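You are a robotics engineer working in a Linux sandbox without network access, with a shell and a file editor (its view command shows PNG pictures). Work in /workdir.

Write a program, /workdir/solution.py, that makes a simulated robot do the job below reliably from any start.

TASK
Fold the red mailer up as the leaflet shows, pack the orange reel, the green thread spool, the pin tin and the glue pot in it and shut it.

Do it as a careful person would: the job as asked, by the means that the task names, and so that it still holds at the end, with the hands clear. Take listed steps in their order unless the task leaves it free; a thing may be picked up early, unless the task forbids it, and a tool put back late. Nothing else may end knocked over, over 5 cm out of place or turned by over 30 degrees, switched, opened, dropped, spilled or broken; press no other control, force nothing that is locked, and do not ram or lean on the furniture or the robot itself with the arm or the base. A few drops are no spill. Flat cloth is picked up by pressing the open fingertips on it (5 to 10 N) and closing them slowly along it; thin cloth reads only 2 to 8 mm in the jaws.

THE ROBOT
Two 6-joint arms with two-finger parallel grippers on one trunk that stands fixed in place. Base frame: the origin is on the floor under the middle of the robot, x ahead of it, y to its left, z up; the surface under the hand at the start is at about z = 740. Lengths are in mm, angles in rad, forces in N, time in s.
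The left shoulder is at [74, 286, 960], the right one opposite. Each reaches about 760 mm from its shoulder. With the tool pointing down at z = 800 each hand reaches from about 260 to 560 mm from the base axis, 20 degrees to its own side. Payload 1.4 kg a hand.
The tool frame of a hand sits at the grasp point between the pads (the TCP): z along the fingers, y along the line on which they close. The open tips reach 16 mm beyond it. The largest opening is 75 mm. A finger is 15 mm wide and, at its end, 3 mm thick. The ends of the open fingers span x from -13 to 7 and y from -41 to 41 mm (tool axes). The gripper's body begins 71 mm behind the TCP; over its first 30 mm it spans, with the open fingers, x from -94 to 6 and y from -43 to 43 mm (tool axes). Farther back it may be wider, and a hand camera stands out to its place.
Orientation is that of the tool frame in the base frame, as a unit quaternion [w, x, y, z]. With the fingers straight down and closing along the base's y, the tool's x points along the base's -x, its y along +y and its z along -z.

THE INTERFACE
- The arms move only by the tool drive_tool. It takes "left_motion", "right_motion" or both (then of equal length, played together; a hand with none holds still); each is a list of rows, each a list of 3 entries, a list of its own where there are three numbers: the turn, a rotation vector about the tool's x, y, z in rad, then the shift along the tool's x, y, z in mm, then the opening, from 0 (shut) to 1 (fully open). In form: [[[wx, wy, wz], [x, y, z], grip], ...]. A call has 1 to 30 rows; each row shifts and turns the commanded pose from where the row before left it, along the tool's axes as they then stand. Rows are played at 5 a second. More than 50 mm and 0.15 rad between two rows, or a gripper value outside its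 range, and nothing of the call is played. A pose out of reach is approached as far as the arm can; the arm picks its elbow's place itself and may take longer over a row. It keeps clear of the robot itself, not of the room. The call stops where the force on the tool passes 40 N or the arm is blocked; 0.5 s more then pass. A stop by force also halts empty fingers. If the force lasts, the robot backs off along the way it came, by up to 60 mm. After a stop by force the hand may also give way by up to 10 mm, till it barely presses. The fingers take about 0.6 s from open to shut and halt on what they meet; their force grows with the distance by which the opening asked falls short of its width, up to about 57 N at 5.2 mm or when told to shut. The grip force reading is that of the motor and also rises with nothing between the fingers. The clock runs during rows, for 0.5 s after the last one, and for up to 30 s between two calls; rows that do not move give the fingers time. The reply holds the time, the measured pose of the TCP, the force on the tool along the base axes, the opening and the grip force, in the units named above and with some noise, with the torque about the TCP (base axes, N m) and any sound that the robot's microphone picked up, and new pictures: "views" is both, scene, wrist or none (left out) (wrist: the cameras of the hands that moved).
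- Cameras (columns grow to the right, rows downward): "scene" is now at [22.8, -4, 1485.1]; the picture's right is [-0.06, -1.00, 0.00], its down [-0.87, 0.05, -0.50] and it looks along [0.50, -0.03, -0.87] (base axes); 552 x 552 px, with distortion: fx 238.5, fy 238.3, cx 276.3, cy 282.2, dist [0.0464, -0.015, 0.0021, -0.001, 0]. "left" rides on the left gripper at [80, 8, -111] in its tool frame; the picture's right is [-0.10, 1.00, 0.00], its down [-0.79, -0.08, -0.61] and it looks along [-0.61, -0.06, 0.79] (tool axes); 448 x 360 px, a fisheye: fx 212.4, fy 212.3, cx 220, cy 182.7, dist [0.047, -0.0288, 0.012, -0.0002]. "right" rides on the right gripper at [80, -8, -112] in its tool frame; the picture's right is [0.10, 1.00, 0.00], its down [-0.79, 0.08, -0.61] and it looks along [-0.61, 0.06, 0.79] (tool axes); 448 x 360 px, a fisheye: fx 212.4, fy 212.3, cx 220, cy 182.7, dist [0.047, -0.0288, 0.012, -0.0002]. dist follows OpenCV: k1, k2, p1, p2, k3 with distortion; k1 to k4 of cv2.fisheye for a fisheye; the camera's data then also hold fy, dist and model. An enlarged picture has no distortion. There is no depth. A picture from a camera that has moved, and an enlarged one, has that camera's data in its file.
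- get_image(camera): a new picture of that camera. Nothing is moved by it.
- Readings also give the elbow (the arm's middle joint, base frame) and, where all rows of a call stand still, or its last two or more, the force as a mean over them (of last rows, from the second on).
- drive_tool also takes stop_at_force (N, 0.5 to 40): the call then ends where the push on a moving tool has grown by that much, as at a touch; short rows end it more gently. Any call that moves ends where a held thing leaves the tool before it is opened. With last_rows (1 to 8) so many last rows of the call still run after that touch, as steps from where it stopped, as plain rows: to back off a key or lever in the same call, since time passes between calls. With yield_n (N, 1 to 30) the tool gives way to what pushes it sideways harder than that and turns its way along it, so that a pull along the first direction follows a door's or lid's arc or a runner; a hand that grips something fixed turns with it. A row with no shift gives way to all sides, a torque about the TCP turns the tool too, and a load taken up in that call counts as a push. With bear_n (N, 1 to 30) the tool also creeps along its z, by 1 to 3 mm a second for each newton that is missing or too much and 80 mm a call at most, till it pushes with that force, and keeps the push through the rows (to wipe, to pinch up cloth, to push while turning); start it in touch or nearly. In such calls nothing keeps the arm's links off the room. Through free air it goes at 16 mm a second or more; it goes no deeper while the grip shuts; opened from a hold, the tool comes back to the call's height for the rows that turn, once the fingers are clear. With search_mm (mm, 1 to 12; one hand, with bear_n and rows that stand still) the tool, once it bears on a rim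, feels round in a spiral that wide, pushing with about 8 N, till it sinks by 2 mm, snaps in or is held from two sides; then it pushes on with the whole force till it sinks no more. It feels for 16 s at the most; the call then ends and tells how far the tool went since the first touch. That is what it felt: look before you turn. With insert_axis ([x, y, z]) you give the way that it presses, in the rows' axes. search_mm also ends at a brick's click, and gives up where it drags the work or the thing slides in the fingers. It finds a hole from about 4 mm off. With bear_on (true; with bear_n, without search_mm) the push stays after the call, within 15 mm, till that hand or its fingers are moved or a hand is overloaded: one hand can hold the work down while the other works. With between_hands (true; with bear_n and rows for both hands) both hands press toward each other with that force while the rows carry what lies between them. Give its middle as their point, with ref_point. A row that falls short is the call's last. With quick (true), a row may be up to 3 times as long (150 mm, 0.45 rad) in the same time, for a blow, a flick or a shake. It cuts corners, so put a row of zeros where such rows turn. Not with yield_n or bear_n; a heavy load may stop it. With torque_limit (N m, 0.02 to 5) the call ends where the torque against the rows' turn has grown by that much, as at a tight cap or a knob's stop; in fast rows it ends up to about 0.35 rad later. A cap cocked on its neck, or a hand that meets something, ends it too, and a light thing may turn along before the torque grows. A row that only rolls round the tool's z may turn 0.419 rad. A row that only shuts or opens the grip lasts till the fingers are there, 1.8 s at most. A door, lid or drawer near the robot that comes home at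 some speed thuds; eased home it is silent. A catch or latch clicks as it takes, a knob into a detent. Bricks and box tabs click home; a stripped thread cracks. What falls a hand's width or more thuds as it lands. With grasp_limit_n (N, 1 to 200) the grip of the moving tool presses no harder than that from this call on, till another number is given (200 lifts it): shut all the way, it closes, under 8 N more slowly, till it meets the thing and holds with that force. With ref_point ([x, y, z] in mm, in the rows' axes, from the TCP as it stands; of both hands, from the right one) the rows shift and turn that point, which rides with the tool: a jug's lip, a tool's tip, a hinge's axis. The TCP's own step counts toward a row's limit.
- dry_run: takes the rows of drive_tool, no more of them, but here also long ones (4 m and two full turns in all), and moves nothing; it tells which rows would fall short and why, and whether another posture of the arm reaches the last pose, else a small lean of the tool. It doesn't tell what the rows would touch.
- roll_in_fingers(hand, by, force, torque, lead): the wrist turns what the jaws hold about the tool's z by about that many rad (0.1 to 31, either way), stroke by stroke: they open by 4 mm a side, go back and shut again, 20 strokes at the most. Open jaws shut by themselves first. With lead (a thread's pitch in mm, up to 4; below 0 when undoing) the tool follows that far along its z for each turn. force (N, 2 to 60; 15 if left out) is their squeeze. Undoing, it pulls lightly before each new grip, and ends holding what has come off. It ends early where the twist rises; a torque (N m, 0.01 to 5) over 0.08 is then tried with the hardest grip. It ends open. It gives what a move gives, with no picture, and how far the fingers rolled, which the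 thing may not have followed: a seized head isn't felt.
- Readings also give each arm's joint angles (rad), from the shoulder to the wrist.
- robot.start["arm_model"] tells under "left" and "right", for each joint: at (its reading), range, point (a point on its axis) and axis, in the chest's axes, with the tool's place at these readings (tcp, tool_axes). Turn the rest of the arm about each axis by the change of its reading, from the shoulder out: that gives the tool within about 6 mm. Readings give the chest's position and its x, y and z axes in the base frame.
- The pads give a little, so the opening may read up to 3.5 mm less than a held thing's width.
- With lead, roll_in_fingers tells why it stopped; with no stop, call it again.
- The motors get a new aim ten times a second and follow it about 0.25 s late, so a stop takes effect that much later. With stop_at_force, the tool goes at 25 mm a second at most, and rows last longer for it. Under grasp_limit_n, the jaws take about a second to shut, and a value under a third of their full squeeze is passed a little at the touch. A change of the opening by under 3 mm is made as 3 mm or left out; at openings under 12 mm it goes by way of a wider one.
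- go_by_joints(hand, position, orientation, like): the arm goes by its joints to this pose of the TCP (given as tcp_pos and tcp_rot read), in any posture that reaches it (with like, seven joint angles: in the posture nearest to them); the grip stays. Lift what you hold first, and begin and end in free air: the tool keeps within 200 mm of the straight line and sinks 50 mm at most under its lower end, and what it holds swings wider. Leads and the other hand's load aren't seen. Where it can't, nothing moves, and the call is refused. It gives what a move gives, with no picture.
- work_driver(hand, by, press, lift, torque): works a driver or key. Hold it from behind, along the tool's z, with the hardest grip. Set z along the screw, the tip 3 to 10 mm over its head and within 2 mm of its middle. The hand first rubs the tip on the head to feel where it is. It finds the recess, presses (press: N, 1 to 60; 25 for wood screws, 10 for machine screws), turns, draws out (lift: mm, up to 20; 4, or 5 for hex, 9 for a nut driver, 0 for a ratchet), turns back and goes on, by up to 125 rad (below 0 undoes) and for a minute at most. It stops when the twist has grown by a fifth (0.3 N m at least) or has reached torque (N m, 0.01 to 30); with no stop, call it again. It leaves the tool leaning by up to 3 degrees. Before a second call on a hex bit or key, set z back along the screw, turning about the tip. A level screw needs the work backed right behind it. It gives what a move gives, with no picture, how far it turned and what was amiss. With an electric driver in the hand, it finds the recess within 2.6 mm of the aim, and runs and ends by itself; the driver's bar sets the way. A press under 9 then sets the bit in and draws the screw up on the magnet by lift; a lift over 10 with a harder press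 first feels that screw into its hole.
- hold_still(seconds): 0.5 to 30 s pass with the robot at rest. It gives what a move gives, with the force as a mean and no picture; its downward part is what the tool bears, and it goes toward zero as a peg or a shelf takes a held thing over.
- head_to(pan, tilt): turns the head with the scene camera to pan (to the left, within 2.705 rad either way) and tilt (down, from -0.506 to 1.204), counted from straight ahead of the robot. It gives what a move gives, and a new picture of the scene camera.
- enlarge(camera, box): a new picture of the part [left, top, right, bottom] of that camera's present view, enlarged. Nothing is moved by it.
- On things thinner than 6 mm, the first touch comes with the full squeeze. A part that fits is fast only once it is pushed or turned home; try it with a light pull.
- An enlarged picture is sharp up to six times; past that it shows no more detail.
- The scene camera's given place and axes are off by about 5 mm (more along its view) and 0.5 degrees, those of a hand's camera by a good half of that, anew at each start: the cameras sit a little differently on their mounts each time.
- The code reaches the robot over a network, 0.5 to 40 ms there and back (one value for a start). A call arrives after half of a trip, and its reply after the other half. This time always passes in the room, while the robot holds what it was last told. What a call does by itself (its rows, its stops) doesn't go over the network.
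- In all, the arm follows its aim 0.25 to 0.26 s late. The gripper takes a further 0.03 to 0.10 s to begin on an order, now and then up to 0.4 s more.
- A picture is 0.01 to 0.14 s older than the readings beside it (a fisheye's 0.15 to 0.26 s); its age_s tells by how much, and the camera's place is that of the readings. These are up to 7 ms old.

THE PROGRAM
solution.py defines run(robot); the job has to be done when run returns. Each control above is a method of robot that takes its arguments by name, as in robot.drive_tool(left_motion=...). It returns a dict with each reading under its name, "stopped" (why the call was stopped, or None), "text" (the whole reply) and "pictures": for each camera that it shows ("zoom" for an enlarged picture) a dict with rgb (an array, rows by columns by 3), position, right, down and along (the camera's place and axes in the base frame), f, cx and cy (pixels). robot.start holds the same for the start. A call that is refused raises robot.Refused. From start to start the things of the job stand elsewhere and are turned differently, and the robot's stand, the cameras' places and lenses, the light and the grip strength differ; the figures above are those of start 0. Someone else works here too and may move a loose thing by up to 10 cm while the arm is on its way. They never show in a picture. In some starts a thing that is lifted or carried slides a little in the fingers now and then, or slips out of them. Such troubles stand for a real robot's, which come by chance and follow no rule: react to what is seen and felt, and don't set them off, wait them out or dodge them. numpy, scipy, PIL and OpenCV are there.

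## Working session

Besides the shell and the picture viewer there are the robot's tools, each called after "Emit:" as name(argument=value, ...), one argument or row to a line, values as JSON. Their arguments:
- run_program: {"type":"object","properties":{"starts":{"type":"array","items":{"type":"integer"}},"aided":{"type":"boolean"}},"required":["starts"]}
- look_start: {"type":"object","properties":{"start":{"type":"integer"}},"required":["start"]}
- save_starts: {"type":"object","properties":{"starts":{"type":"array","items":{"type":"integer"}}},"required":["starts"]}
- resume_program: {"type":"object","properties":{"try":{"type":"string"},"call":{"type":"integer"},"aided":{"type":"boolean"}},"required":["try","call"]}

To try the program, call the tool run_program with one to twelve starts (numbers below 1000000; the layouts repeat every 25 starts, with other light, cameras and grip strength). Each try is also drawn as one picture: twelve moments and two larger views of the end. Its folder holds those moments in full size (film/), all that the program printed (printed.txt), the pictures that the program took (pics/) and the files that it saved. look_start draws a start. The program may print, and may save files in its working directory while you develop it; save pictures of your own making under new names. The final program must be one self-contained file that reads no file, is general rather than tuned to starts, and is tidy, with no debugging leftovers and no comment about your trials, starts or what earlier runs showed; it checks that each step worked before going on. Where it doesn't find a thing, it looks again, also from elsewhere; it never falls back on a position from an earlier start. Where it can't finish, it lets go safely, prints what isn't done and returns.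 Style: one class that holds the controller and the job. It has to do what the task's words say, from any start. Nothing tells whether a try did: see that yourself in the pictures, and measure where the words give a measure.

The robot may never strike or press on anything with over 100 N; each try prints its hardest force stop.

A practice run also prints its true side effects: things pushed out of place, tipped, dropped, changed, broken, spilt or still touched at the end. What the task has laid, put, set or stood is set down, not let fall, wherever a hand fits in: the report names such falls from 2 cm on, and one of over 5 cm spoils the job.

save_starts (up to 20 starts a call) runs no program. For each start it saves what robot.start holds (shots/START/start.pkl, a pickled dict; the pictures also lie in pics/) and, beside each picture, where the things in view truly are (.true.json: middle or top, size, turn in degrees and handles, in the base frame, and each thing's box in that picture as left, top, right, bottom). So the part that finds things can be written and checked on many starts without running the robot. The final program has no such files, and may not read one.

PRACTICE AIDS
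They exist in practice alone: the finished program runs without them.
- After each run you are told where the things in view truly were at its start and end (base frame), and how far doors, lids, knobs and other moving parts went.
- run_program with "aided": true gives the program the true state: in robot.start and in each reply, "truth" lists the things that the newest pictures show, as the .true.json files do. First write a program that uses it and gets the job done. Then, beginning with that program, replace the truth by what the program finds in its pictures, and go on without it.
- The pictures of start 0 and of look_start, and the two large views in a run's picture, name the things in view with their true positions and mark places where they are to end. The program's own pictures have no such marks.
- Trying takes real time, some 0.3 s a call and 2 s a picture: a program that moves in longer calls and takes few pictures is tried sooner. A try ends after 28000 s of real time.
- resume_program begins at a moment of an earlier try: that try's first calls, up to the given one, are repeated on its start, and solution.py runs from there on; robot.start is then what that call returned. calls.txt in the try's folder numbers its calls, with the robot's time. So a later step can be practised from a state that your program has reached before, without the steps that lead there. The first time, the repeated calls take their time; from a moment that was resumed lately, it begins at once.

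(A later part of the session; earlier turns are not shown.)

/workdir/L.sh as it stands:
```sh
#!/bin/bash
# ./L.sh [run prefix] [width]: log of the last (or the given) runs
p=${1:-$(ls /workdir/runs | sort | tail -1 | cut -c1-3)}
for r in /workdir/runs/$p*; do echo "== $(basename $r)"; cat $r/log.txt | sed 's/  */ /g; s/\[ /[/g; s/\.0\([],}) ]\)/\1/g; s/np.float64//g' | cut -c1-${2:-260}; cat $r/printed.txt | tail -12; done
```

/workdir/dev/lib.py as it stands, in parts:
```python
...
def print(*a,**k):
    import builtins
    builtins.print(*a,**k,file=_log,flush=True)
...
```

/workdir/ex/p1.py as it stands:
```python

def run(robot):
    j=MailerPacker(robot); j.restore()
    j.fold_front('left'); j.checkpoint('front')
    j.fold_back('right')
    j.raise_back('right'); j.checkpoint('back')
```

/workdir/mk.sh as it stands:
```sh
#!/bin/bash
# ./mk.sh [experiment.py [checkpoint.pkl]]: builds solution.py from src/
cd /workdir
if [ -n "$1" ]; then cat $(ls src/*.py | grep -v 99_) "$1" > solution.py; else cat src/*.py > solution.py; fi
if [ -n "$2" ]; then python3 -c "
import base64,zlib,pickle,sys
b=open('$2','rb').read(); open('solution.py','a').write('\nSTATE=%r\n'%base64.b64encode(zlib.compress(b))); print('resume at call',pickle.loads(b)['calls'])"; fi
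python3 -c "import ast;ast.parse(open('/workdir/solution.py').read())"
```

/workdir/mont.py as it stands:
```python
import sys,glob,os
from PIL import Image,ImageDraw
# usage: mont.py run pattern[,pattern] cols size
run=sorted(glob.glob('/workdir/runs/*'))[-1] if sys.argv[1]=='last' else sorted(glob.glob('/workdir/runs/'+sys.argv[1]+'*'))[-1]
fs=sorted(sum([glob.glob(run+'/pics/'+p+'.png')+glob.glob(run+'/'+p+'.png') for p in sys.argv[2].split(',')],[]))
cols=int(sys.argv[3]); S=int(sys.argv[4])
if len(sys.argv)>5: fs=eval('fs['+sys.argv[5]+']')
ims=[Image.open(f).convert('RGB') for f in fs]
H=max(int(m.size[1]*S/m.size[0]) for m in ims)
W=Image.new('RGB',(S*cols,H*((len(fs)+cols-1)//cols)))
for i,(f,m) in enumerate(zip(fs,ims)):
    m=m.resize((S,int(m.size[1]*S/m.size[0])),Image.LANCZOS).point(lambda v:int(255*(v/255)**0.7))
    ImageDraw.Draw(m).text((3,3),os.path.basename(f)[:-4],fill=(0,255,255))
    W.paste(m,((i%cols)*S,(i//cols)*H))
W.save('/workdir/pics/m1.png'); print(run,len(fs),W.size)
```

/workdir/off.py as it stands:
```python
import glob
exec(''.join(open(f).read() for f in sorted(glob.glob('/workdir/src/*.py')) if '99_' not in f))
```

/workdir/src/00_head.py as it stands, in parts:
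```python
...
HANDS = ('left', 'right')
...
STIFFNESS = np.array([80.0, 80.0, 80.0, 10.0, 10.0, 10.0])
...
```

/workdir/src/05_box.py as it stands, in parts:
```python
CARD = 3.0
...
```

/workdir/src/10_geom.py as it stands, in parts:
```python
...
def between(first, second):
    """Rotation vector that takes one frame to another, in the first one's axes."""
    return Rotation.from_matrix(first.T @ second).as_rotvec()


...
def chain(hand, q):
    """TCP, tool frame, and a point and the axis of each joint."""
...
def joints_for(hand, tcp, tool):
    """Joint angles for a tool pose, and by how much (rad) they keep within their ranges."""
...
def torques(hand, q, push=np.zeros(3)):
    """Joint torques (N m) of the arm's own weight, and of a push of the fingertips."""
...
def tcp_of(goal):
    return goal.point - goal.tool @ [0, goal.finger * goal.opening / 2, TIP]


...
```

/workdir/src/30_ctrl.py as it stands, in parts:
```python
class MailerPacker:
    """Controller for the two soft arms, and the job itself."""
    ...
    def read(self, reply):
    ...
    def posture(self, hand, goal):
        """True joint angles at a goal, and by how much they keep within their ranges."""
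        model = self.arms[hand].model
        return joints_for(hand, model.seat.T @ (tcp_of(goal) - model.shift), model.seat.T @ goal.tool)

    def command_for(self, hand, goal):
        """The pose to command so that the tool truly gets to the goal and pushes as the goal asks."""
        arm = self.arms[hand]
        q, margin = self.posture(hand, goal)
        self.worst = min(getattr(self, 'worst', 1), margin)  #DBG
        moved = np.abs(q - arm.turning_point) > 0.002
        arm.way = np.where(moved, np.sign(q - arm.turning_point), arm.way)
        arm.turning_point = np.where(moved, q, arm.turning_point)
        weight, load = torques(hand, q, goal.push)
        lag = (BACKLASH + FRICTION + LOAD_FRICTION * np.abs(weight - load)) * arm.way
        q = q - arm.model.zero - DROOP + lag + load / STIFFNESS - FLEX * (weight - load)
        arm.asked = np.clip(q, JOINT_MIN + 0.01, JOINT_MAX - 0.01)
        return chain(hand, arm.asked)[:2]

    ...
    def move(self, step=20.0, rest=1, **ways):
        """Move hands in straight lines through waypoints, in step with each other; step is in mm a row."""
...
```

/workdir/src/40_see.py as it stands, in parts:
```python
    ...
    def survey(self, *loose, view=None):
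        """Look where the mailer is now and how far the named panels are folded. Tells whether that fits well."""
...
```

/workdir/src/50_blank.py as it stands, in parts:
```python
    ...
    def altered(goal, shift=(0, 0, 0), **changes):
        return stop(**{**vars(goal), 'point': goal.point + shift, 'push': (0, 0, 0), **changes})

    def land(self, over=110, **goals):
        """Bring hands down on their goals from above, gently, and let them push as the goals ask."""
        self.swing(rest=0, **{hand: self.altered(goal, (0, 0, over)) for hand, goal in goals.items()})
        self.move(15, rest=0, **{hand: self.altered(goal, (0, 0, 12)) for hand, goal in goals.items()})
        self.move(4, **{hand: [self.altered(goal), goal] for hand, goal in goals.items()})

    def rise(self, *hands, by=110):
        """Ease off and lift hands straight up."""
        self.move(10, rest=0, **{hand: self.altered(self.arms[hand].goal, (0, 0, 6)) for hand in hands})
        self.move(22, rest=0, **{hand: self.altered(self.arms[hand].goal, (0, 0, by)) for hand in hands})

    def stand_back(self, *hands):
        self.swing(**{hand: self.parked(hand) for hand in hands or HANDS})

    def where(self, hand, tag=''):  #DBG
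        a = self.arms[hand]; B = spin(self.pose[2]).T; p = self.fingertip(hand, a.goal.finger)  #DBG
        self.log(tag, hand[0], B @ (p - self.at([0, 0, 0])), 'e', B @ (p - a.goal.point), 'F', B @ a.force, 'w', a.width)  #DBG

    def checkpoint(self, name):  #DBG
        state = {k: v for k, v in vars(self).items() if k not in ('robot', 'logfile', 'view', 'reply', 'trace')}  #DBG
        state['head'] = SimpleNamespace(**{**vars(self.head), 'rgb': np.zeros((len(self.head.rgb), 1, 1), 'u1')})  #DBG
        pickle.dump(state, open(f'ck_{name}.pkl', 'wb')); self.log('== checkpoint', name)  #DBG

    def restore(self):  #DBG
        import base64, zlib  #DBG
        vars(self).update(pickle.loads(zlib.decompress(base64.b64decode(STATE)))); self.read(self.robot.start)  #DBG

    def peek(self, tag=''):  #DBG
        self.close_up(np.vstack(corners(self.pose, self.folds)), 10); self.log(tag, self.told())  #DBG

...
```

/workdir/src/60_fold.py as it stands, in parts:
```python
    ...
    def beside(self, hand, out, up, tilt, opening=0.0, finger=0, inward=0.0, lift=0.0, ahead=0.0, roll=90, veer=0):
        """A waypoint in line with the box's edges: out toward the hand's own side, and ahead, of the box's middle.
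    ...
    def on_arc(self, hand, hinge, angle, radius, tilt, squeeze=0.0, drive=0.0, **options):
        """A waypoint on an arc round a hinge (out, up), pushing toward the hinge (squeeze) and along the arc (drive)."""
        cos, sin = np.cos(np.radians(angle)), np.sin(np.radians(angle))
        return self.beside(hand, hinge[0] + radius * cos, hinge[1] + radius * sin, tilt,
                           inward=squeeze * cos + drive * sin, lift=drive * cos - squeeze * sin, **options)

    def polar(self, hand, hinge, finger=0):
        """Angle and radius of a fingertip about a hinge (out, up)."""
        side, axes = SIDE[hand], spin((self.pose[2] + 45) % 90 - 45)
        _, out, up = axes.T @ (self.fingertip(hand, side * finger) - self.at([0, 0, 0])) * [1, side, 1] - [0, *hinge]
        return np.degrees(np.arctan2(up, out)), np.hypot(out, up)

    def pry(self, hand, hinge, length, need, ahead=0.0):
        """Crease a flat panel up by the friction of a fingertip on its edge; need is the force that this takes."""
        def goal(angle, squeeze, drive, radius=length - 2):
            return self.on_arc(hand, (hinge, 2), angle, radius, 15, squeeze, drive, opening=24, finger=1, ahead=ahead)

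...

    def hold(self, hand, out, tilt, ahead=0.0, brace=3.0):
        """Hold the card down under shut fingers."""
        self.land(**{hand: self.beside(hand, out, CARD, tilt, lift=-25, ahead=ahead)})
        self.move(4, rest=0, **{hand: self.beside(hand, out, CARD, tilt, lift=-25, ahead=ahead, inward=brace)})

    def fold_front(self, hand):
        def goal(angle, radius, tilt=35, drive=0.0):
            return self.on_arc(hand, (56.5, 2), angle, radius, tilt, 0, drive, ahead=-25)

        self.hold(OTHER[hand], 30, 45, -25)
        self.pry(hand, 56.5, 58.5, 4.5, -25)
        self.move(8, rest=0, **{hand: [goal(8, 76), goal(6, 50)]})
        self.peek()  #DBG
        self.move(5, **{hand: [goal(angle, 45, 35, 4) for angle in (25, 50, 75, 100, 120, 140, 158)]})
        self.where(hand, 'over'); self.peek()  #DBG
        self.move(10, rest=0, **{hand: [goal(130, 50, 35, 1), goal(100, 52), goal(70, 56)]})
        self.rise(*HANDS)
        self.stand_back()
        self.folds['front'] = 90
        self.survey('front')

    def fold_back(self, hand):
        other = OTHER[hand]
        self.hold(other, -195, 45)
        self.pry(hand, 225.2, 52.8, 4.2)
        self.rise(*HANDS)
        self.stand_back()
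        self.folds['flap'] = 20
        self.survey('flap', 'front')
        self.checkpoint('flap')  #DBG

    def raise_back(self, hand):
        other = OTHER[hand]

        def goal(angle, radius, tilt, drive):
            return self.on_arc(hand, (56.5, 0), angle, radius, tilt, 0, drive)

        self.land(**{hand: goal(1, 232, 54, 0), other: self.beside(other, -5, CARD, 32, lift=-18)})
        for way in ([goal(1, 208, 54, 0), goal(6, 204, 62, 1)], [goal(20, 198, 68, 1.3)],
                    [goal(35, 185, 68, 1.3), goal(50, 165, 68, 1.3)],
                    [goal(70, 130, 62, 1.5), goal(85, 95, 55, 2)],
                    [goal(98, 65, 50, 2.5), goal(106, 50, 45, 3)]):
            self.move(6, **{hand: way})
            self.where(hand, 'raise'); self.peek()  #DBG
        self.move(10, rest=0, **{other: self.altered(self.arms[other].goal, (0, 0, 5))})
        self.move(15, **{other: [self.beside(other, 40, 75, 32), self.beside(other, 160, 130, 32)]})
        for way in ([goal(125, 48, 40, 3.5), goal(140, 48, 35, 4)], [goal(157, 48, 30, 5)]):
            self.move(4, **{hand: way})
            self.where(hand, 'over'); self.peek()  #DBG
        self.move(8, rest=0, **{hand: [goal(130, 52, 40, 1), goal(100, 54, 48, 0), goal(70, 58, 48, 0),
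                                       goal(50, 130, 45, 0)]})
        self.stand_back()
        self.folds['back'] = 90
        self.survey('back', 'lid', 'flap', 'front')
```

View /workdir/pics/m1.png

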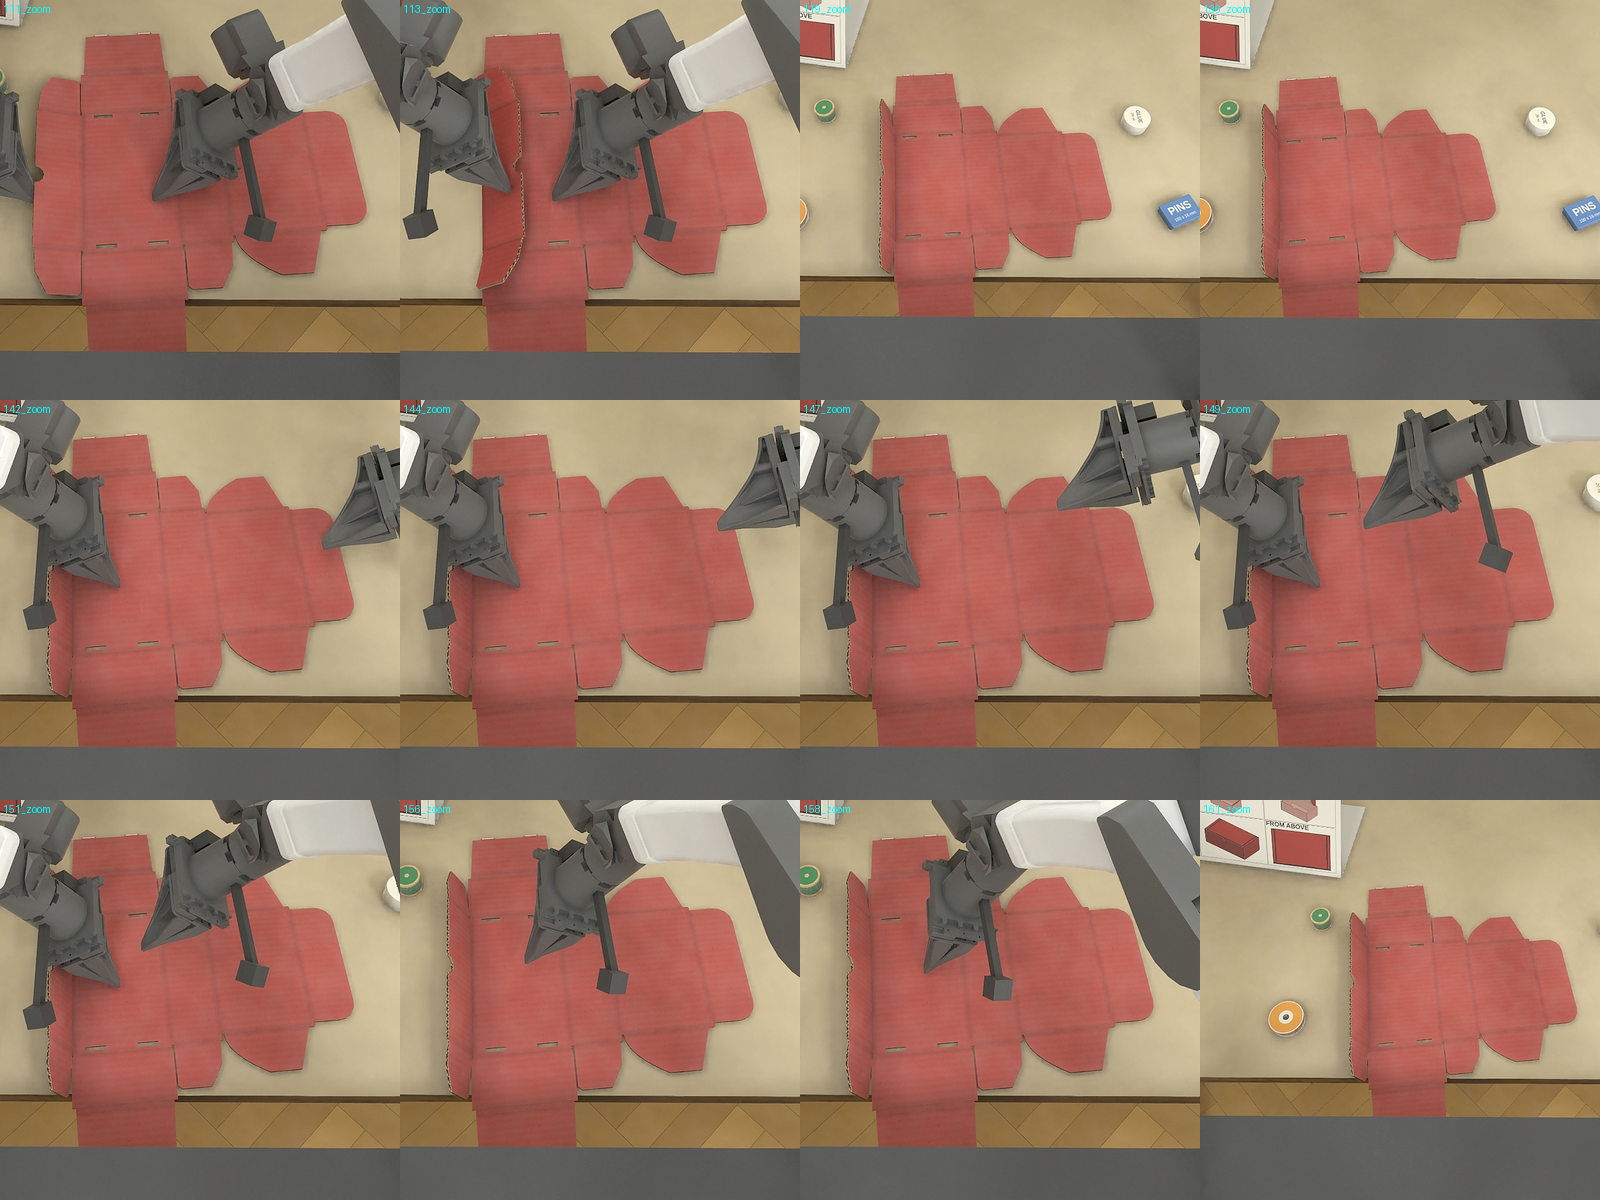

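```bash
cd /workdir && cat > /tmp/t.py <<'EOF'
exec(open('off.py').read())
st=pickle.load(open('runs/021_start24/ck_front.pkl','rb'))
j=MailerPacker.__new__(MailerPacker); vars(j).update(st)
np.set_printoptions(precision=3)
for hand,g in (('right',j.beside('right',30,3,45,lift=-25,ahead=-25,inward=3)),('left',j.beside('left',-170,3,45,lift=-18)),('left',j.beside('left',-195,3,45,lift=-25)),('left',j.beside('left',-195,3,45,lift=-22)),('left',j.beside('left',115,0,15,24,1,15,-4,-25))):
    q,m=j.posture(hand,g); w,l=torques(hand,q,g.push); c=j.command_for(hand,g)
    print(hand,'m',round(m,2),'dq',l/STIFFNESS,'tau',l-w,'dist',round(np.linalg.norm(c[0]-tcp_of(g))),'ang',round(np.linalg.norm(between(c[1],g.tool)),2), 'cmd margin',round(joints_for(hand,*c)[1],2))
EOF
python3 /tmp/t.py; sed -n 96,101p runs/021_start24/calls.txt
```

```text
right m 0.81 dq [ 0.013  0.12   0.055  0.053  0.292 -0.069] tau [ 1.015 -0.577  0.617  0.02   2.589 -0.687] dist 113 ang 0.38 cmd margin 1.07
left m 0.97 dq [ 0.     0.119  0.067  0.171  0.187 -0.056] tau [ 0.    -2.83   0.415  0.839  1.646 -0.561] dist 131 ang 0.42 cmd margin 0.84
left m 0.84 dq [ 0.     0.172  0.097  0.252  0.253 -0.078] tau [ 0.     0.99   2.645  1.619  2.312 -0.779] dist 203 ang 0.64 cmd margin 0.73
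left m 0.84 dq [ 0.     0.152  0.085  0.222  0.223 -0.069] tau [ 0.    -0.664  1.713  1.316  2.008 -0.685] dist 179 ang 0.57 cmd margin 0.75
left m 1.09 dq [ 0.056  0.    -0.023 -0.15  -0.211  0.059] tau [ 4.45  -8.941 -5.569 -1.662 -2.24   0.592] dist 64 ang 0.24 cmd margin 1.08
96 192.1 s drive_tool
97 194.0 s drive_tool
98 199.1 s drive_tool
99 203.3 s drive_tool
100 206.2 s drive_tool
101 207.5 s drive_tool
```

```bash
cd /workdir && python3 - <<'EOF'
s=open('src/30_ctrl.py').read()
s=s.replace('''        weight, load = torques(hand, q, goal.push)
''','''        weight, load = torques(hand, q, goal.push)
        tcp, tool = chain(hand, q + load / STIFFNESS)[:2]
        load /= max(1, np.linalg.norm(tcp - tcp_of(goal)) / 140, np.linalg.norm(between(tool, goal.tool)) / 0.45)
''')
open('src/30_ctrl.py','w').write(s)
s=open('src/60_fold.py').read()
s=s.replace('''        self.move(5, **{hand: [goal(angle, 45, 35, 4) for angle in (25, 50, 75, 100, 120, 140, 158)]})
        self.where(hand, 'over'); self.peek()  #DBG
''','''        self.move(5, **{hand: [goal(angle, 47, 35, 4) for angle in (25, 50, 75, 100, 120)] + [goal(140, 49, 30, 7)]})
        self.where(hand, 'over'); self.peek()  #DBG
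        for a, f in ((155, 10), (165, 15), (168, 22)):
            self.move(4, **{hand: self.altered(goal(a, 49, 25), push=(0, 0, -f))})
            self.where(hand, 'over'); self.peek()  #DBG
''')
s=s.replace("self.hold(other, -195, 45)","self.hold(other, -195, 45, brace=6)")
open('src/60_fold.py','w').write(s)
EOF
./mk.sh ex/p1.py runs/017_start24/ck_B.pkl
```

```text
resume at call 73
```

Emit:
resume_program(
  try="017_start24",
  call=73,
  aided=true,
)

```text
start 24: the program ran to its end; ended at 280 s after 66 calls; force stops 0; side effects: none; picture: runs/022_start24/film.png
truly, at the start (base frame, mm): red mailer middle [441.0, -41.0, 741.0], turned -75.0 degrees; orange reel middle [335.0, 239.0, 748.0], turned -17.0 degrees; red mailer inside top [445.0, -40.0, 743.0], turned -75.0 degrees; green thread spool middle [521.0, 208.0, 753.0], turned -32.0 degrees; pin tin middle [342.0, -353.0, 748.0], turned -68.0 degrees; glue pot middle [505.0, -315.0, 753.0], turned -179.0 degrees; red mailer left inner wall middle [391.0, 140.0, 741.0], turned to 0.0 degrees (shut 90.0, open 0.0); leaflet middle [750.0, 379.0, 873.0], turned -99.0 degrees; red mailer right front ear middle [390.0, -174.0, 741.0], turned to -0.0 degrees (shut 90.0, open 0.0); red mailer left wall top middle [400.0, 109.0, 741.0], turned to 0.0 degrees (shut 90.0, open 0.0); red mailer right inner wall middle [491.0, -223.0, 741.0], turned to 0.0 degrees (shut 90.0, open 0.0)
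truly, at the end (base frame, mm): red mailer middle [392.0, 29.0, 742.0], turned -176.0 degrees; orange reel middle [335.0, 239.0, 748.0], turned -17.0 degrees; red mailer inside top [392.0, 25.0, 743.0], turned -176.0 degrees; green thread spool middle [521.0, 208.0, 753.0], turned -32.0 degrees; pin tin middle [342.0, -353.0, 748.0], turned -68.0 degrees; glue pot middle [503.0, -295.0, 753.0], turned -179.0 degrees; red mailer tuck flap middle [408.0, -214.0, 760.0], turned to 43.2 degrees (shut 90.0, open 0.0); red mailer right lid wing middle [300.0, -149.0, 742.0], turned to 0.3 degrees (shut 90.0, open 0.0)
truly, parts that move: red mailer left inner wall turns from 90 (shut) to 0 (open) degrees: 0 at the start, 0 to 0 on the way, 0 at the end; red mailer right front ear turns from 90 (shut) to 0 (open) degrees: -0 at the start, -78.8 to 0.2 on the way, -40.3 at the end; red mailer left wall top turns from 90 (shut) to 0 (open) degrees: 0 at the start, 0 to 0 on the way, 0 at the end; red mailer right inner wall turns from 90 (shut) to 0 (open) degrees: 0 at the start, 0 to 0 on the way, 0 at the end; red mailer tuck flap turns from 90 (shut) to 0 (open) degrees: 0 at the start, 0 to 85.2 on the way, 43.2 at the end; red mailer right lid wing turns from 90 (shut) to 0 (open) degrees: 0.4 at the start, 0.3 to 0.4 on the way, 0.3 at the end; red mailer back wall turns from 90 (shut) to 0 (open) degrees: -0 at the start, -0.2 to 7.2 on the way, -0.1 at the end; red mailer right back ear turns from 90 (shut) to 0 (open) degrees: 0.4 at the start, 0.4 to 0.4 on the way, 0.4 at the end
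```

```bash
cd /workdir && ./L.sh; python3 mont.py last '*_zoom' 5 340 '4:'
```

```text
== 022_start24
#73 !! None 3.31 times; it has an f, cx and cy of its own
#82 pry 13 55.9 l [27.3 -110.9 14.9] e [2.3 0.9 1.2] F [0.8 -15.8 -5.6] w 25.3
#83 pry 26 56.4 l [27.2 -107.4 26.4] e [2.2 -0.3 -0.7] F [1.8 -14.8 -3.5] w 25.1
#84 pry 38 57.4 l [27.6 -101.9 37.1] e [2.6 -1.2 -0.1] F [0.2 -13.8 -0.2] w 25.0
#85 pry 51 57.8 l [27.2 -92.6 47.2] e [2.2 -0.3 1.5] F [1.3 -11. 1.1] w 24.6
#88 | true [393, 29] -176 t0 frw=23
#89 over l [23.8 -25.4 32.6] e [-1.2 -6.5 -0.9] F [5.3 -8.5 6.5] w 0.0
#90 | true [393, 29] -176 t0 frw=139 rfre=-8 lefre=-8
#91 over l [22.8 -23.5 27.2] e [-2.2 -11.4 4.5] F [3.2 -5.8 14.7] w 0.0
#92 | true [393, 29] -176 t0 frw=146 rfre=-24 lefre=-24
#93 over l [24.6 -19.7 16.5] e [-0.4 -10.6 1.8] F [2.5 -6.2 20.2] w 0.0
#94 | true [393, 29] -176 t0 frw=160 rfre=-75 lefre=-75
#95 over l [24.7 -20. 14.9] e [-0.3 -11.4 2.7] F [2.1 -6.9 27.2] w 0.0
#96 | true [393, 29] -176 t0 frw=161 rfre=-79 lefre=-79
#101 survey [393.2 28.3 -176.3] {'front': 94} 349 0.95 | true [393, 29] -176 t0 
#101 == checkpoint front
#110 pry 14 51.1 r [1.7 274.9 14.1] e [1.7 0. 1.5] F [0.7 16.4 -5.1] w 25.4
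#111 pry 32 50.9 r [0.7 268.4 28.8] e [0.7 -2.2 4. ] F [1.6 14.6 -0.2] w 25.3
#112 pry 82 51.5 r [0.4 232.1 53.1] e [0.4 -29.2 15.3] F [-1. 3.9 0.3] w 24.3
#117 survey [392.6 28.5 -176.3] {'flap': 41, 'front': 95} 339 0.92 | true [392, 29] -176 t0 tfl=42
#117 == checkpoint flap
#121 raise r [-2.4 258.2 26.2] e [-2.4 -1.2 4.8] F [6.4 -4.9 2.2] w 0.0
#122 | true [393, 29] -176 t0 tfl=42 frw=93 rfre=-40 lefre=-40
#123 raise r [-3.3 243.5 69.4] e [-3.3 0.9 1.7] F [-1.2 1.9 -4.2] w 0.0
#124 | true [393, 29] -176 t0 tfl=48 frw=93 bw=7 li=6 rfre=-40 lefre=-40
#125 raise r [0.9 159.1 131.6] e [0.9 -3.5 5.2] F [-7. 4.1 -2.8] w 0.0
#126 | true [393, 29] -176 t0 frw=93 rfre=-40 lefre=-40 tfl=43
#127 raise r [0.3 60.6 101.1] e [0.3 -4.2 6.4] F [6.4 1.7 3. ] w 0.0
#128 | true [393, 29] -176 t0 frw=93 rfre=-40 lefre=-40
#129 raise r [1.6 35.6 52.9] e [1.6 -7.1 4.8] F [6.8 2.8 1.5] w 0.0
#130 | true [393, 29] -176 t0 frw=93 rfre=-40 lefre=-40
#133 over r [1.3 15. 28. ] e [1.3 -4.7 -2.9] F [7.9 2.7 1.6] w 0.0
#134 | true [392, 29] -176 t0 frw=90 rfre=-40 lefre=-40
#135 over r [3.2 13.7 8. ] e [3.2 1.4 -10.8] F [6.9 2.1 2.8] w 0.0
#136 | true [392, 29] -176 t0 frw=90 rfre=-40 lefre=-40
#139 survey [391.7 29.1 -176.4] {'back': 1, 'lid': 0, 'flap': -6, 'front': 94} 308 0.92 | true [392, 29] -176 t0 tfl=43
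#139 == checkpoint back
/workdir/runs/022_start24 12 (1700, 1020)
```

View /workdir/pics/m1.png

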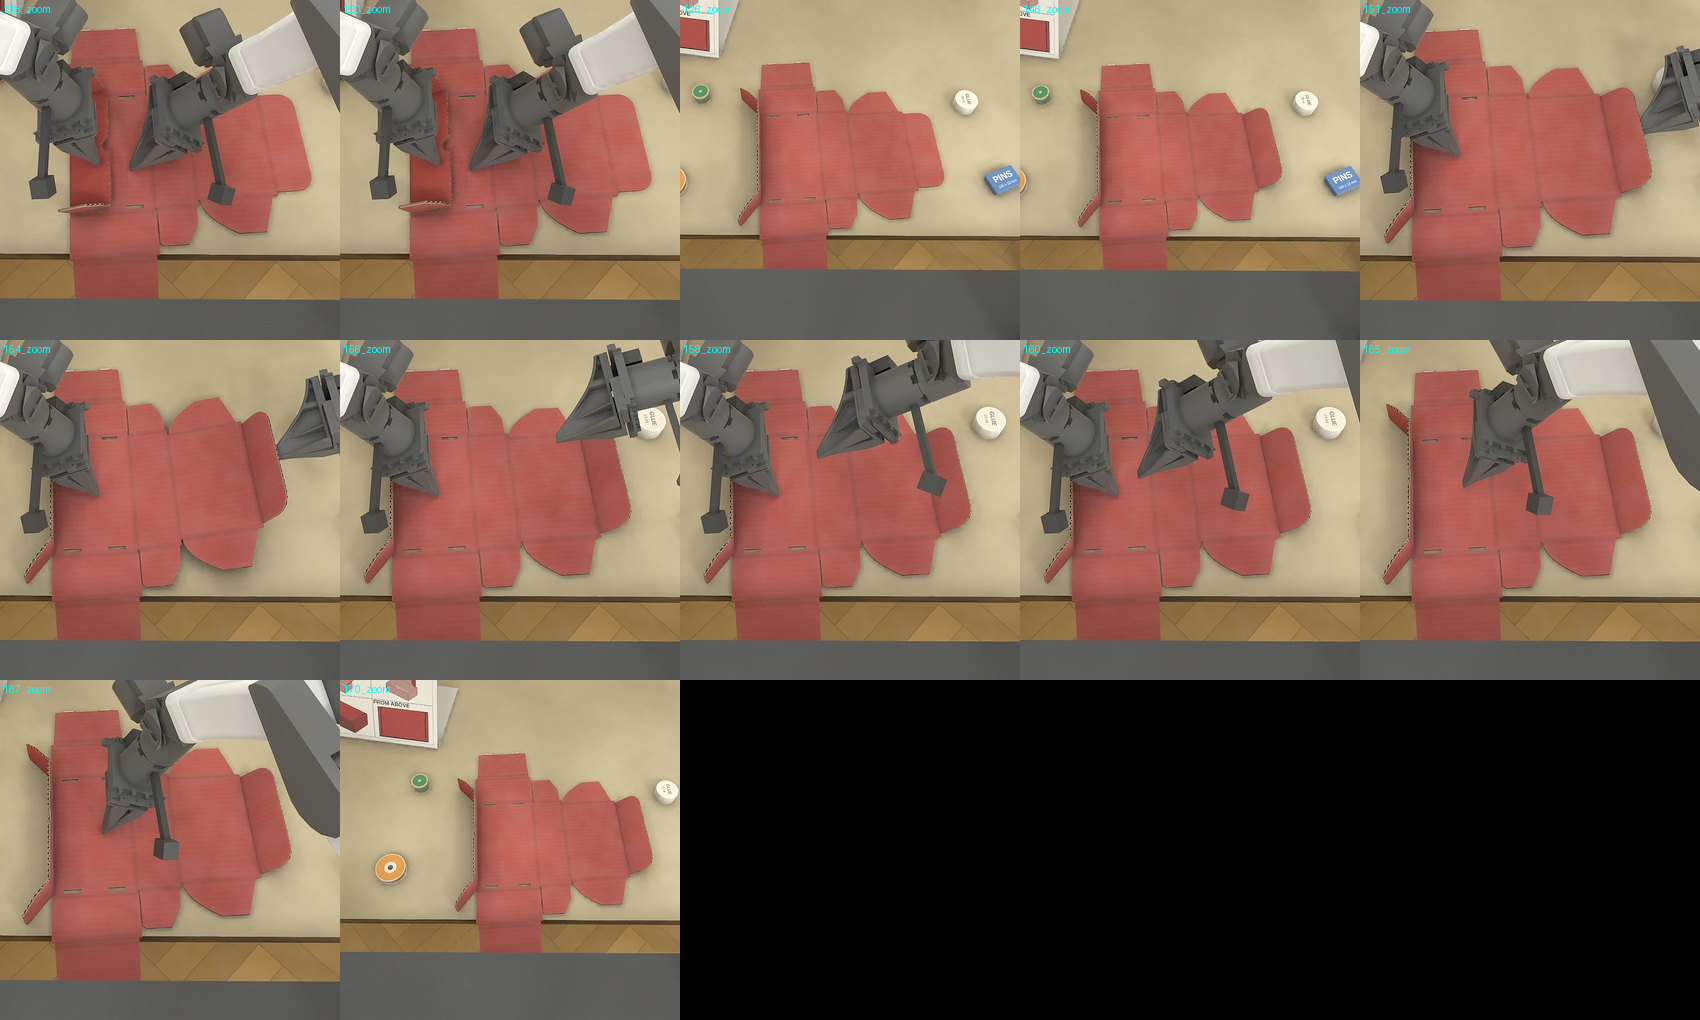

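```bash
cd /workdir && python3 - <<'EOF'
s=open('src/60_fold.py').read()
a=s.index("        self.where(hand, 'over'); self.peek()  #DBG\n        for a, f in"); b=s.index("        self.move(10, rest=0, **{hand: [goal(130, 50, 35, 1)")
s=s[:a]+'''        self.crush(hand, (56.5, 2), 154, -25)
'''+s[b:]
s=s.replace('''    def hold(self''','''    def crush(self, hand, hinge, until, ahead=0.0):
        """Press a panel that leans inward further down, harder and harder, till it is folded that far."""
        for press in (7, 9, 11, 13, 15, 18):
            self.move(4, **{hand: self.altered(self.on_arc(hand, hinge, until + 4, 48, 28, ahead=ahead), push=(0, 0, -press))})
            self.where(hand, f'crush {self.polar(hand, hinge)[0]:.0f}'); self.peek()  #DBG
            if self.polar(hand, hinge)[0] > until - 6:
                break

    def hold(self''')
s=s.replace("self.pry(hand, 225.2, 52.8, 4.2)","self.pry(hand, 225.2, 52.8, 3.2)")
s=s.replace('''        self.land(**{hand: goal(1, 232, 54, 0), other: self.beside(other, -5, CARD, 32, lift=-18)})
        for way in ([goal(1, 208, 54, 0), goal(6, 204, 62, 1)], [goal(20, 198, 68, 1.3)],
                    [goal(35, 185, 68, 1.3), goal(50, 165, 68, 1.3)],''','''        flap = np.radians(self.folds['flap'])
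        depth = 163 + 52.8 * (np.cos(flap) - 0.55 * np.sin(flap))
        self.land(**{hand: goal(1, 232, 54, 0), other: self.beside(other, -5, CARD, 32, lift=-18)})
        for way in ([goal(1, depth, 54, 0), goal(7, depth - 10, 64, 1)], [goal(20, 172, 68, 1.3)],
                    [goal(35, 155, 68, 1.3), goal(50, 145, 68, 1.3)],''')
s=s.replace('''        for way in ([goal(125, 48, 40, 3.5), goal(140, 48, 35, 4)], [goal(157, 48, 30, 5)]):
            self.move(4, **{hand: way})
            self.where(hand, 'over'); self.peek()  #DBG
''','''        self.move(4, **{hand: [goal(125, 48, 40, 3.5), goal(140, 48, 35, 4)]})
        self.where(hand, 'over'); self.peek()  #DBG
        self.crush(hand, (56.5, 2), 154)
''')
open('src/60_fold.py','w').write(s)
EOF
./mk.sh ex/p1.py runs/017_start24/ck_B.pkl
```

```text
resume at call 73
```

Emit:
resume_program(
  try="017_start24",
  call=73,
  aided=true,
)

```text
start 24: the program ran to its end; ended at 282 s after 76 calls; force stops 0; side effects: none; picture: runs/023_start24/film.png
truly, at the start (base frame, mm): red mailer middle [441.0, -41.0, 741.0], turned -75.0 degrees; orange reel middle [335.0, 239.0, 748.0], turned -17.0 degrees; red mailer inside top [445.0, -40.0, 743.0], turned -75.0 degrees; green thread spool middle [521.0, 208.0, 753.0], turned -32.0 degrees; pin tin middle [342.0, -353.0, 748.0], turned -68.0 degrees; glue pot middle [505.0, -315.0, 753.0], turned -179.0 degrees; red mailer left inner wall middle [391.0, 140.0, 741.0], turned to 0.0 degrees (shut 90.0, open 0.0); leaflet middle [750.0, 379.0, 873.0], turned -99.0 degrees; red mailer right front ear middle [390.0, -174.0, 741.0], turned to -0.0 degrees (shut 90.0, open 0.0); red mailer left wall top middle [400.0, 109.0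, 741.0], turned to 0.0 degrees (shut 90.0, open 0.0); red mailer right inner wall middle [491.0, -223.0, 741.0], turned to 0.0 degrees (shut 90.0, open 0.0)
truly, at the end (base frame, mm): red mailer middle [377.0, 120.0, 741.0], turned -171.0 degrees; orange reel middle [335.0, 239.0, 748.0], turned -17.0 degrees; red mailer inside top [378.0, 116.0, 743.0], turned -171.0 degrees; green thread spool middle [523.0, 217.0, 753.0], turned -41.0 degrees; pin tin middle [342.0, -353.0, 748.0], turned -68.0 degrees; glue pot middle [503.0, -281.0, 753.0], turned -178.0 degrees; red mailer front wall middle [368.0, 179.0, 770.0], turned to 82.8 degrees (shut 90.0, open 0.0); red mailer right front ear middle [255.0, 173.0, 768.0], turned to -27.2 degrees (shut 90.0, open 0.0); red mailer left front ear middle [477.0, 208.0, 768.0], turned to -26.4 degrees (shut 90.0, open 0.0)
truly, parts that move: red mailer left inner wall turns from 90 (shut) to 0 (open) degrees: 0 at the start, 0 to 0 on the way, 0 at the end; red mailer right front ear turns from 90 (shut) to 0 (open) degrees: -0 at the start, -51.7 to 0.2 on the way, -27.2 at the end; red mailer left wall top turns from 90 (shut) to 0 (open) degrees: 0 at the start, 0 to 0 on the way, 0 at the end; red mailer right inner wall turns from 90 (shut) to 0 (open) degrees: 0 at the start, 0 to 0 on the way, 0 at the end; red mailer tuck flap turns from 90 (shut) to 0 (open) degrees: 0 at the start, 0 to 53.2 on the way, 25.5 at the end; red mailer right lid wing turns from 90 (shut) to 0 (open) degrees: 0.4 at the start, 0.4 to 0.4 on the way, 0.4 at the end; red mailer back wall turns from 90 (shut) to 0 (open) degrees: -0 at the start, -0 to 108.7 on the way, 52.9 at the end; red mailer right back ear turns from 90 (shut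) to 0 (open) degrees: 0.4 at the start, 0.4 to 0.4 on the way, 0.4 at the end
```

```bash
cd /workdir && ./L.sh; python3 mont.py last '*_zoom' 5 340 '-15:'
```

```text
== 023_start24
#73 !! None 3.31 times; it has an f, cx and cy of its own
#82 pry 13 56.1 l [27.1 -111.1 14.9] e [2.1 0.6 1.1] F [0.9 -16.2 -5.7] w 25.3
#83 pry 25 56.9 l [27.5 -107.9 26.3] e [2.5 -0.7 -0.6] F [1.3 -14.1 -3.5] w 25.1
#84 pry 38 57.5 l [27.5 -102. 37.1] e [2.5 -1.2 0. ] F [0.9 -14.5 -0.4] w 25.0
#85 pry 51 57.8 l [27. -92.6 47.2] e [2. -0.2 1.5] F [1.1 -11.2 1.1] w 24.6
#88 | true [393, 29] -176 t0 frw=23
#90 crush 143 l [24.5 -24.1 26.3] e [-0.5 -12.1 6.3] F [5.4 -8.6 14.6] w 0.0
#91 | true [393, 29] -176 t0 frw=146 rfre=-25 lefre=-25
#92 crush 145 l [24.6 -23.6 24.6] e [-0.4 -11.6 4.6] F [4.5 -8.4 17. ] w 0.0
#93 | true [393, 29] -176 t0 frw=149 rfre=-33 lefre=-33
#94 crush 151 l [24.9 -21.9 21.4] e [-0.1 -9.9 1.5] F [2.9 -6.8 15.9] w 0.0
#95 | true [393, 29] -176 t0 frw=154 rfre=-52 lefre=-52
#100 survey [393.5 28.7 -176.3] {'front': 99} 219 0.76 | true [393, 29] -176 t0 
#100 == checkpoint front
#109 pry 12 51.5 r [1.3 275.5 13. ] e [1.3 0.6 0.4] F [-0.6 15.5 -4.4] w 25.4
#110 pry 24 51.2 r [1.8 272.1 22.5] e [1.8 0.9 -1.2] F [0.8 15.5 -1.7] w 25.4
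#111 pry 35 51.4 r [1.1 267.4 31.4] e [1.1 1.4 -0.9] F [-0.5 12.8 0. ] w 25.1
#112 pry 52 51.5 r [0.6 257.1 42.4] e [0.6 -2.2 2.7] F [-0.5 10. 2.8] w 24.8
#117 survey [393.3 28.3 -176.3] {'flap': 25, 'front': 89} 211 0.86 | true [393, 29] -176 t0 tfl=25
#117 == checkpoint flap
#121 raise r [-3.5 244.1 26.1] e [-3.5 0.3 3.1] F [6.9 -3.5 2.7] w 0.0
#122 | true [393, 29] -176 t0 tfl=28 frw=80 li=3 bw=3 lefre=-27 rfre=-27
#123 raise r [-0.7 221.6 59.1] e [-0.7 3.5 0.3] F [-5.7 6.3 -4.1] w 0.0
#124 | true [393, 29] -176 t0 tfl=29 frw=80 li=10 bw=13 lefre=-27 rfre=-27
#125 raise r [-0.9 151.4 112.9] e [-0.9 1.7 1.8] F [-5.7 5.3 -3.4] w 0.0
#126 | true [393, 29] -176 t0 tfl=26 li=11 frw=80 bw=44 lefre=-27 rfre=-27
#127 raise r [0.3 64.8 97.6] e [0.3 0. 3. ] F [7.7 3.2 2. ] w 0.0
#128 | true [393, 29] -176 t0 li=7 frw=80 bw=84 tfl=26 lefre=-27 rfre=-27
#129 raise r [-2.9 38.9 57.7] e [-2.9 -3.8 9.6] F [6.6 4. 3.9] w 0.0
#130 | true [393, 29] -176 t0 bw=109 li=2 frw=80 lefre=-27
#133 over r [1.5 15.1 28.1] e [1.5 -4.6 -2.8] F [6.7 1.7 2.6] w 0.0
#134 | true [381, 114] -172 t0 bw=62 frw=83 tfl=26 lefre=-26
#135 crush -178 r [6.8 24.5 1. ] e [6.8 12.5 -19. ] F [5.3 3.1 3. ] w 0.0
#136 | true [379, 118] -171 t0 bw=60 frw=83 lefre=-26 tfl=26
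#137 crush -178 r [6.3 25. 1. ] e [6.3 13. -19. ] F [8.3 2.7 4.3] w 0.0
#138 | true [378, 119] -171 t0 bw=59 frw=83 lefre=-26 tfl=26
#139 crush -178 r [6.2 25.1 0.9] e [6.2 13.2 -19.1] F [4.5 2.3 6.4] w 0.0
#140 | true [378, 119] -171 t0 bw=59 frw=83 lefre=-26 tfl=26
#141 crush -176 r [6.9 25.7 -0. ] e [6.9 13.7 -20. ] F [6.3 2.5 7.8] w 0.0
#142 | true [377, 119] -171 t0 bw=59 frw=83 lefre=-26 tfl=26
#143 crush -175 r [7.4 26.3 -0.6] e [7.4 14.3 -20.6] F [2.4 2.1 10.2] w 0.0
#144 | true [377, 119] -171 t0 bw=59 frw=83 lefre=-26 tfl=26
#145 crush -175 r [7.2 26.7 -0.8] e [7.2 14.7 -20.8] F [1.5 0.8 13.6] w 0.0
#146 | true [377, 120] -171 t0 bw=59 frw=83 lefre=-26 tfl=26
#149 survey [394. 103.6 -177. ] {'back': 78, 'lid': -36, 'flap': 49, 'front': 72} 55 0.48 | true [377, 120] -171 t0 frw=83 rfre=-27 lefre=-26
#149 == checkpoint back
/workdir/runs/023_start24 15 (1700, 1020)
```

View /workdir/pics/m1.png

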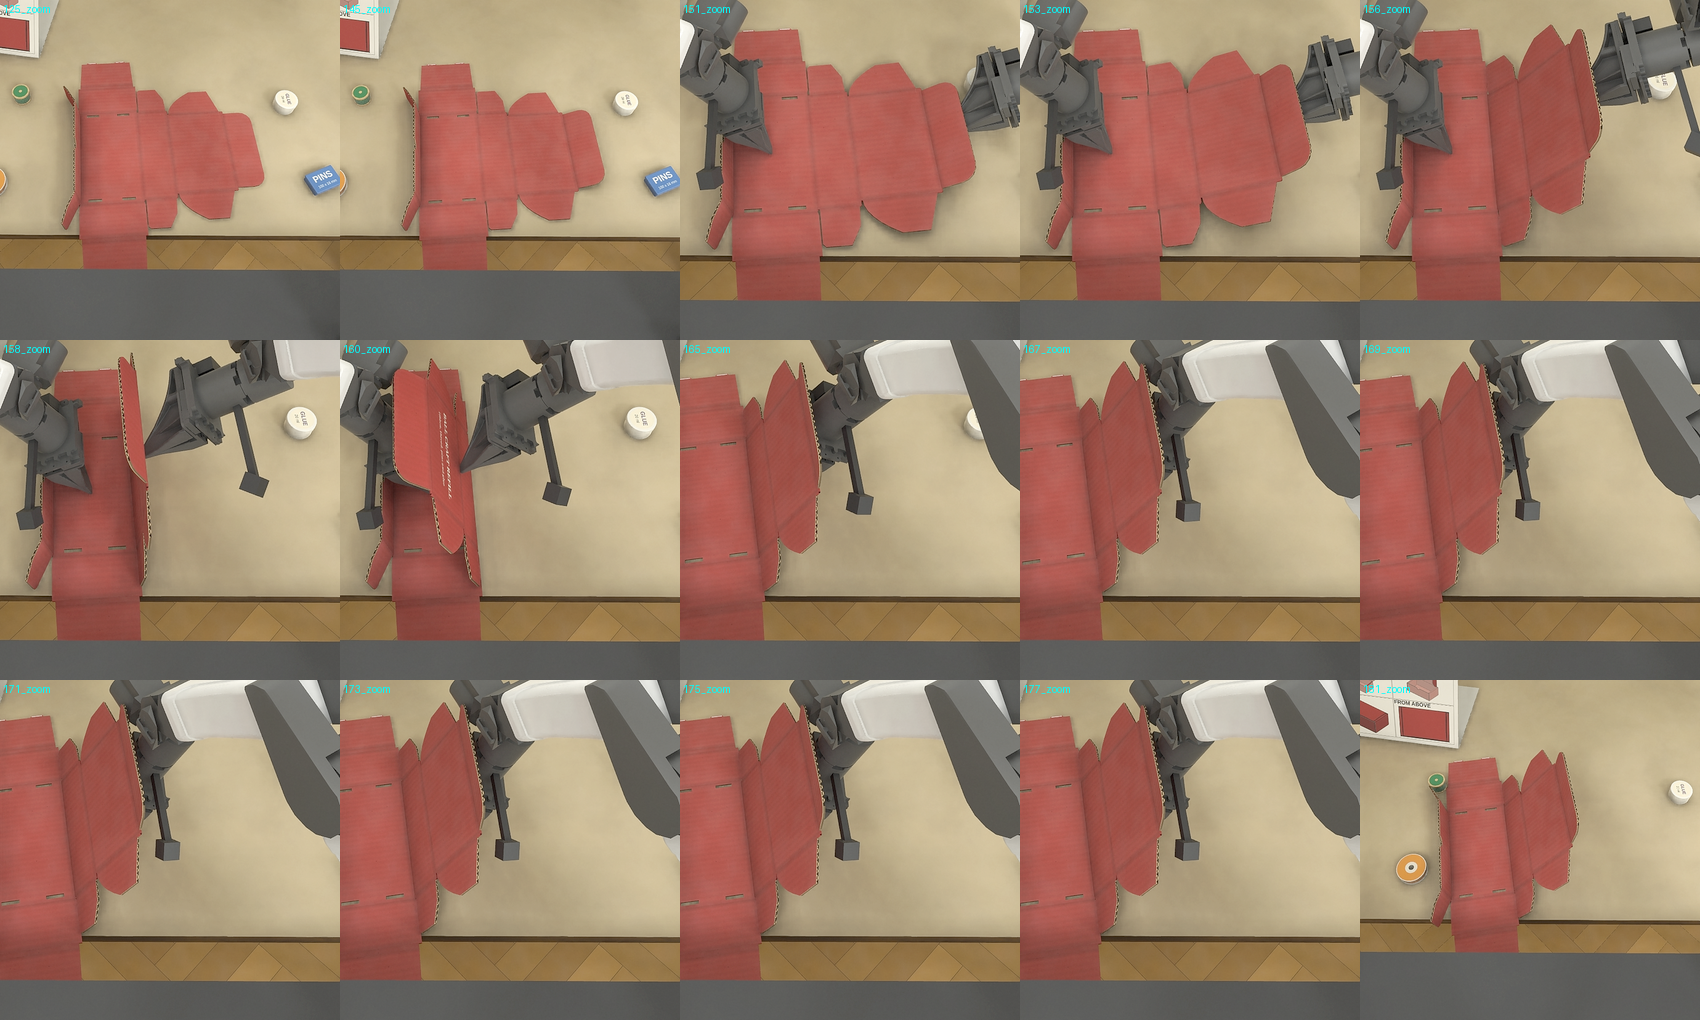

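```bash
cd /workdir && python3 - <<'EOF'
s=open('src/60_fold.py').read()
s=s[:s.index('    def crush(')]+'''    def crush(self, hand, hinge, until, tilt, ahead=0.0):
        """Press a panel that leans inward further down, harder and harder, till it is folded that far."""
        for press in (7, 9, 11, 13, 15, 18):
            goal = self.on_arc(hand, hinge, until + 4, 48, tilt, ahead=ahead)
            self.move(4, **{hand: self.altered(goal, push=(0, 0, -press))})
            self.where(hand, f'crush {self.polar(hand, hinge)[0] % 360:.0f}'); self.peek()  #DBG
            if self.polar(hand, hinge)[0] % 360 > until - 4:
                break

    def hold(self, hand, out, tilt, ahead=0.0, brace=3.0):
        """Hold the card down under shut fingers."""
        self.land(**{hand: self.beside(hand, out, CARD, tilt, lift=-25, ahead=ahead)})
        self.move(4, rest=0, **{hand: self.beside(hand, out, CARD, tilt, lift=-25, ahead=ahead, inward=brace)})

    def lift_flap(self):
        """Crease the tuck flap up a little, so that a finger gets under the lid."""
        self.hold('left', -195, 45, brace=6)
        self.pry('right', 225.2, 52.8, 3.2)
        self.rise(*HANDS)
        self.stand_back()
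        self.folds['flap'] = 25
        self.survey('flap')

    def raise_walls(self):
        """Fold the front and the back wall well past upright, so that they stay up."""
        def front(angle, radius, tilt=35, drive=0.0):
            return self.on_arc('left', (56.5, 2), angle, radius, tilt, 0, drive, ahead=-25)

        def back(angle, radius, tilt, drive=0.0):
            return self.on_arc('right', (56.5, 2), angle, radius, tilt, 0, drive)

        self.hold('right', 30, 45, -25)
        self.pry('left', 56.5, 58.5, 4.5, -25)
        self.move(8, rest=0, left=[front(8, 76), front(6, 50)])
        self.move(5, left=[front(25, 47, 35, 4), front(50, 47, 40, 4), front(75, 47, 50, 4), front(100, 47, 58, 4),
                           front(120, 48, 62, 4), front(140, 49, 62, 7)])
        self.crush('left', (56.5, 2), 153, 62, -25)
        self.rise('right')
        flap = np.radians(self.folds['flap'])
        depth = 163 + 52.8 * (np.cos(flap) - 0.55 * np.sin(flap))
        self.land(right=back(0.5, 232, 54))
        for way in ([back(0.5, depth, 54), back(7, depth - 10, 64, 1), back(20, 172, 68, 1.3)],
                    [back(35, 155, 68, 1.3), back(50, 145, 68, 1.3), back(70, 120, 62, 1.5), back(85, 80, 55, 2)],
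                    [back(98, 52, 50, 3), back(115, 48, 42, 4)], [back(134, 47, 32, 5)]):
            self.move(6, right=way)
            self.where('right', 'raise'); self.peek()  #DBG
        self.move(6, right=self.altered(back(138, 46, 28), push=(0, 0, -6)))
        self.move(10, left=[front(135, 49, 62, 1), front(105, 48, 62), front(70, 48, 62), front(20, 130, 55)])
        self.peek()  #DBG
        self.crush('right', (56.5, 2), 155, 28)
        self.move(8, rest=0, right=[back(130, 50, 38, 1), back(100, 52, 48), back(70, 56, 50), back(50, 130, 45)])
        self.rise('left')
        self.stand_back()
        self.folds.update({'front': 85, 'back': 85})
        self.folds.update({(ear, side): -25 for ear in ('front ear', 'back ear') for side in (1, -1)})
        self.survey('back', 'lid', 'flap', 'front')
'''
open('src/60_fold.py','w').write(s)
EOF
cat > ex/p1.py <<'EOF'

def run(robot):
    j=MailerPacker(robot); j.restore()
    j.lift_flap(); j.checkpoint('flap')
    j.raise_walls(); j.checkpoint('back')
EOF
./mk.sh ex/p1.py runs/017_start24/ck_B.pkl
```

```text
resume at call 73
```

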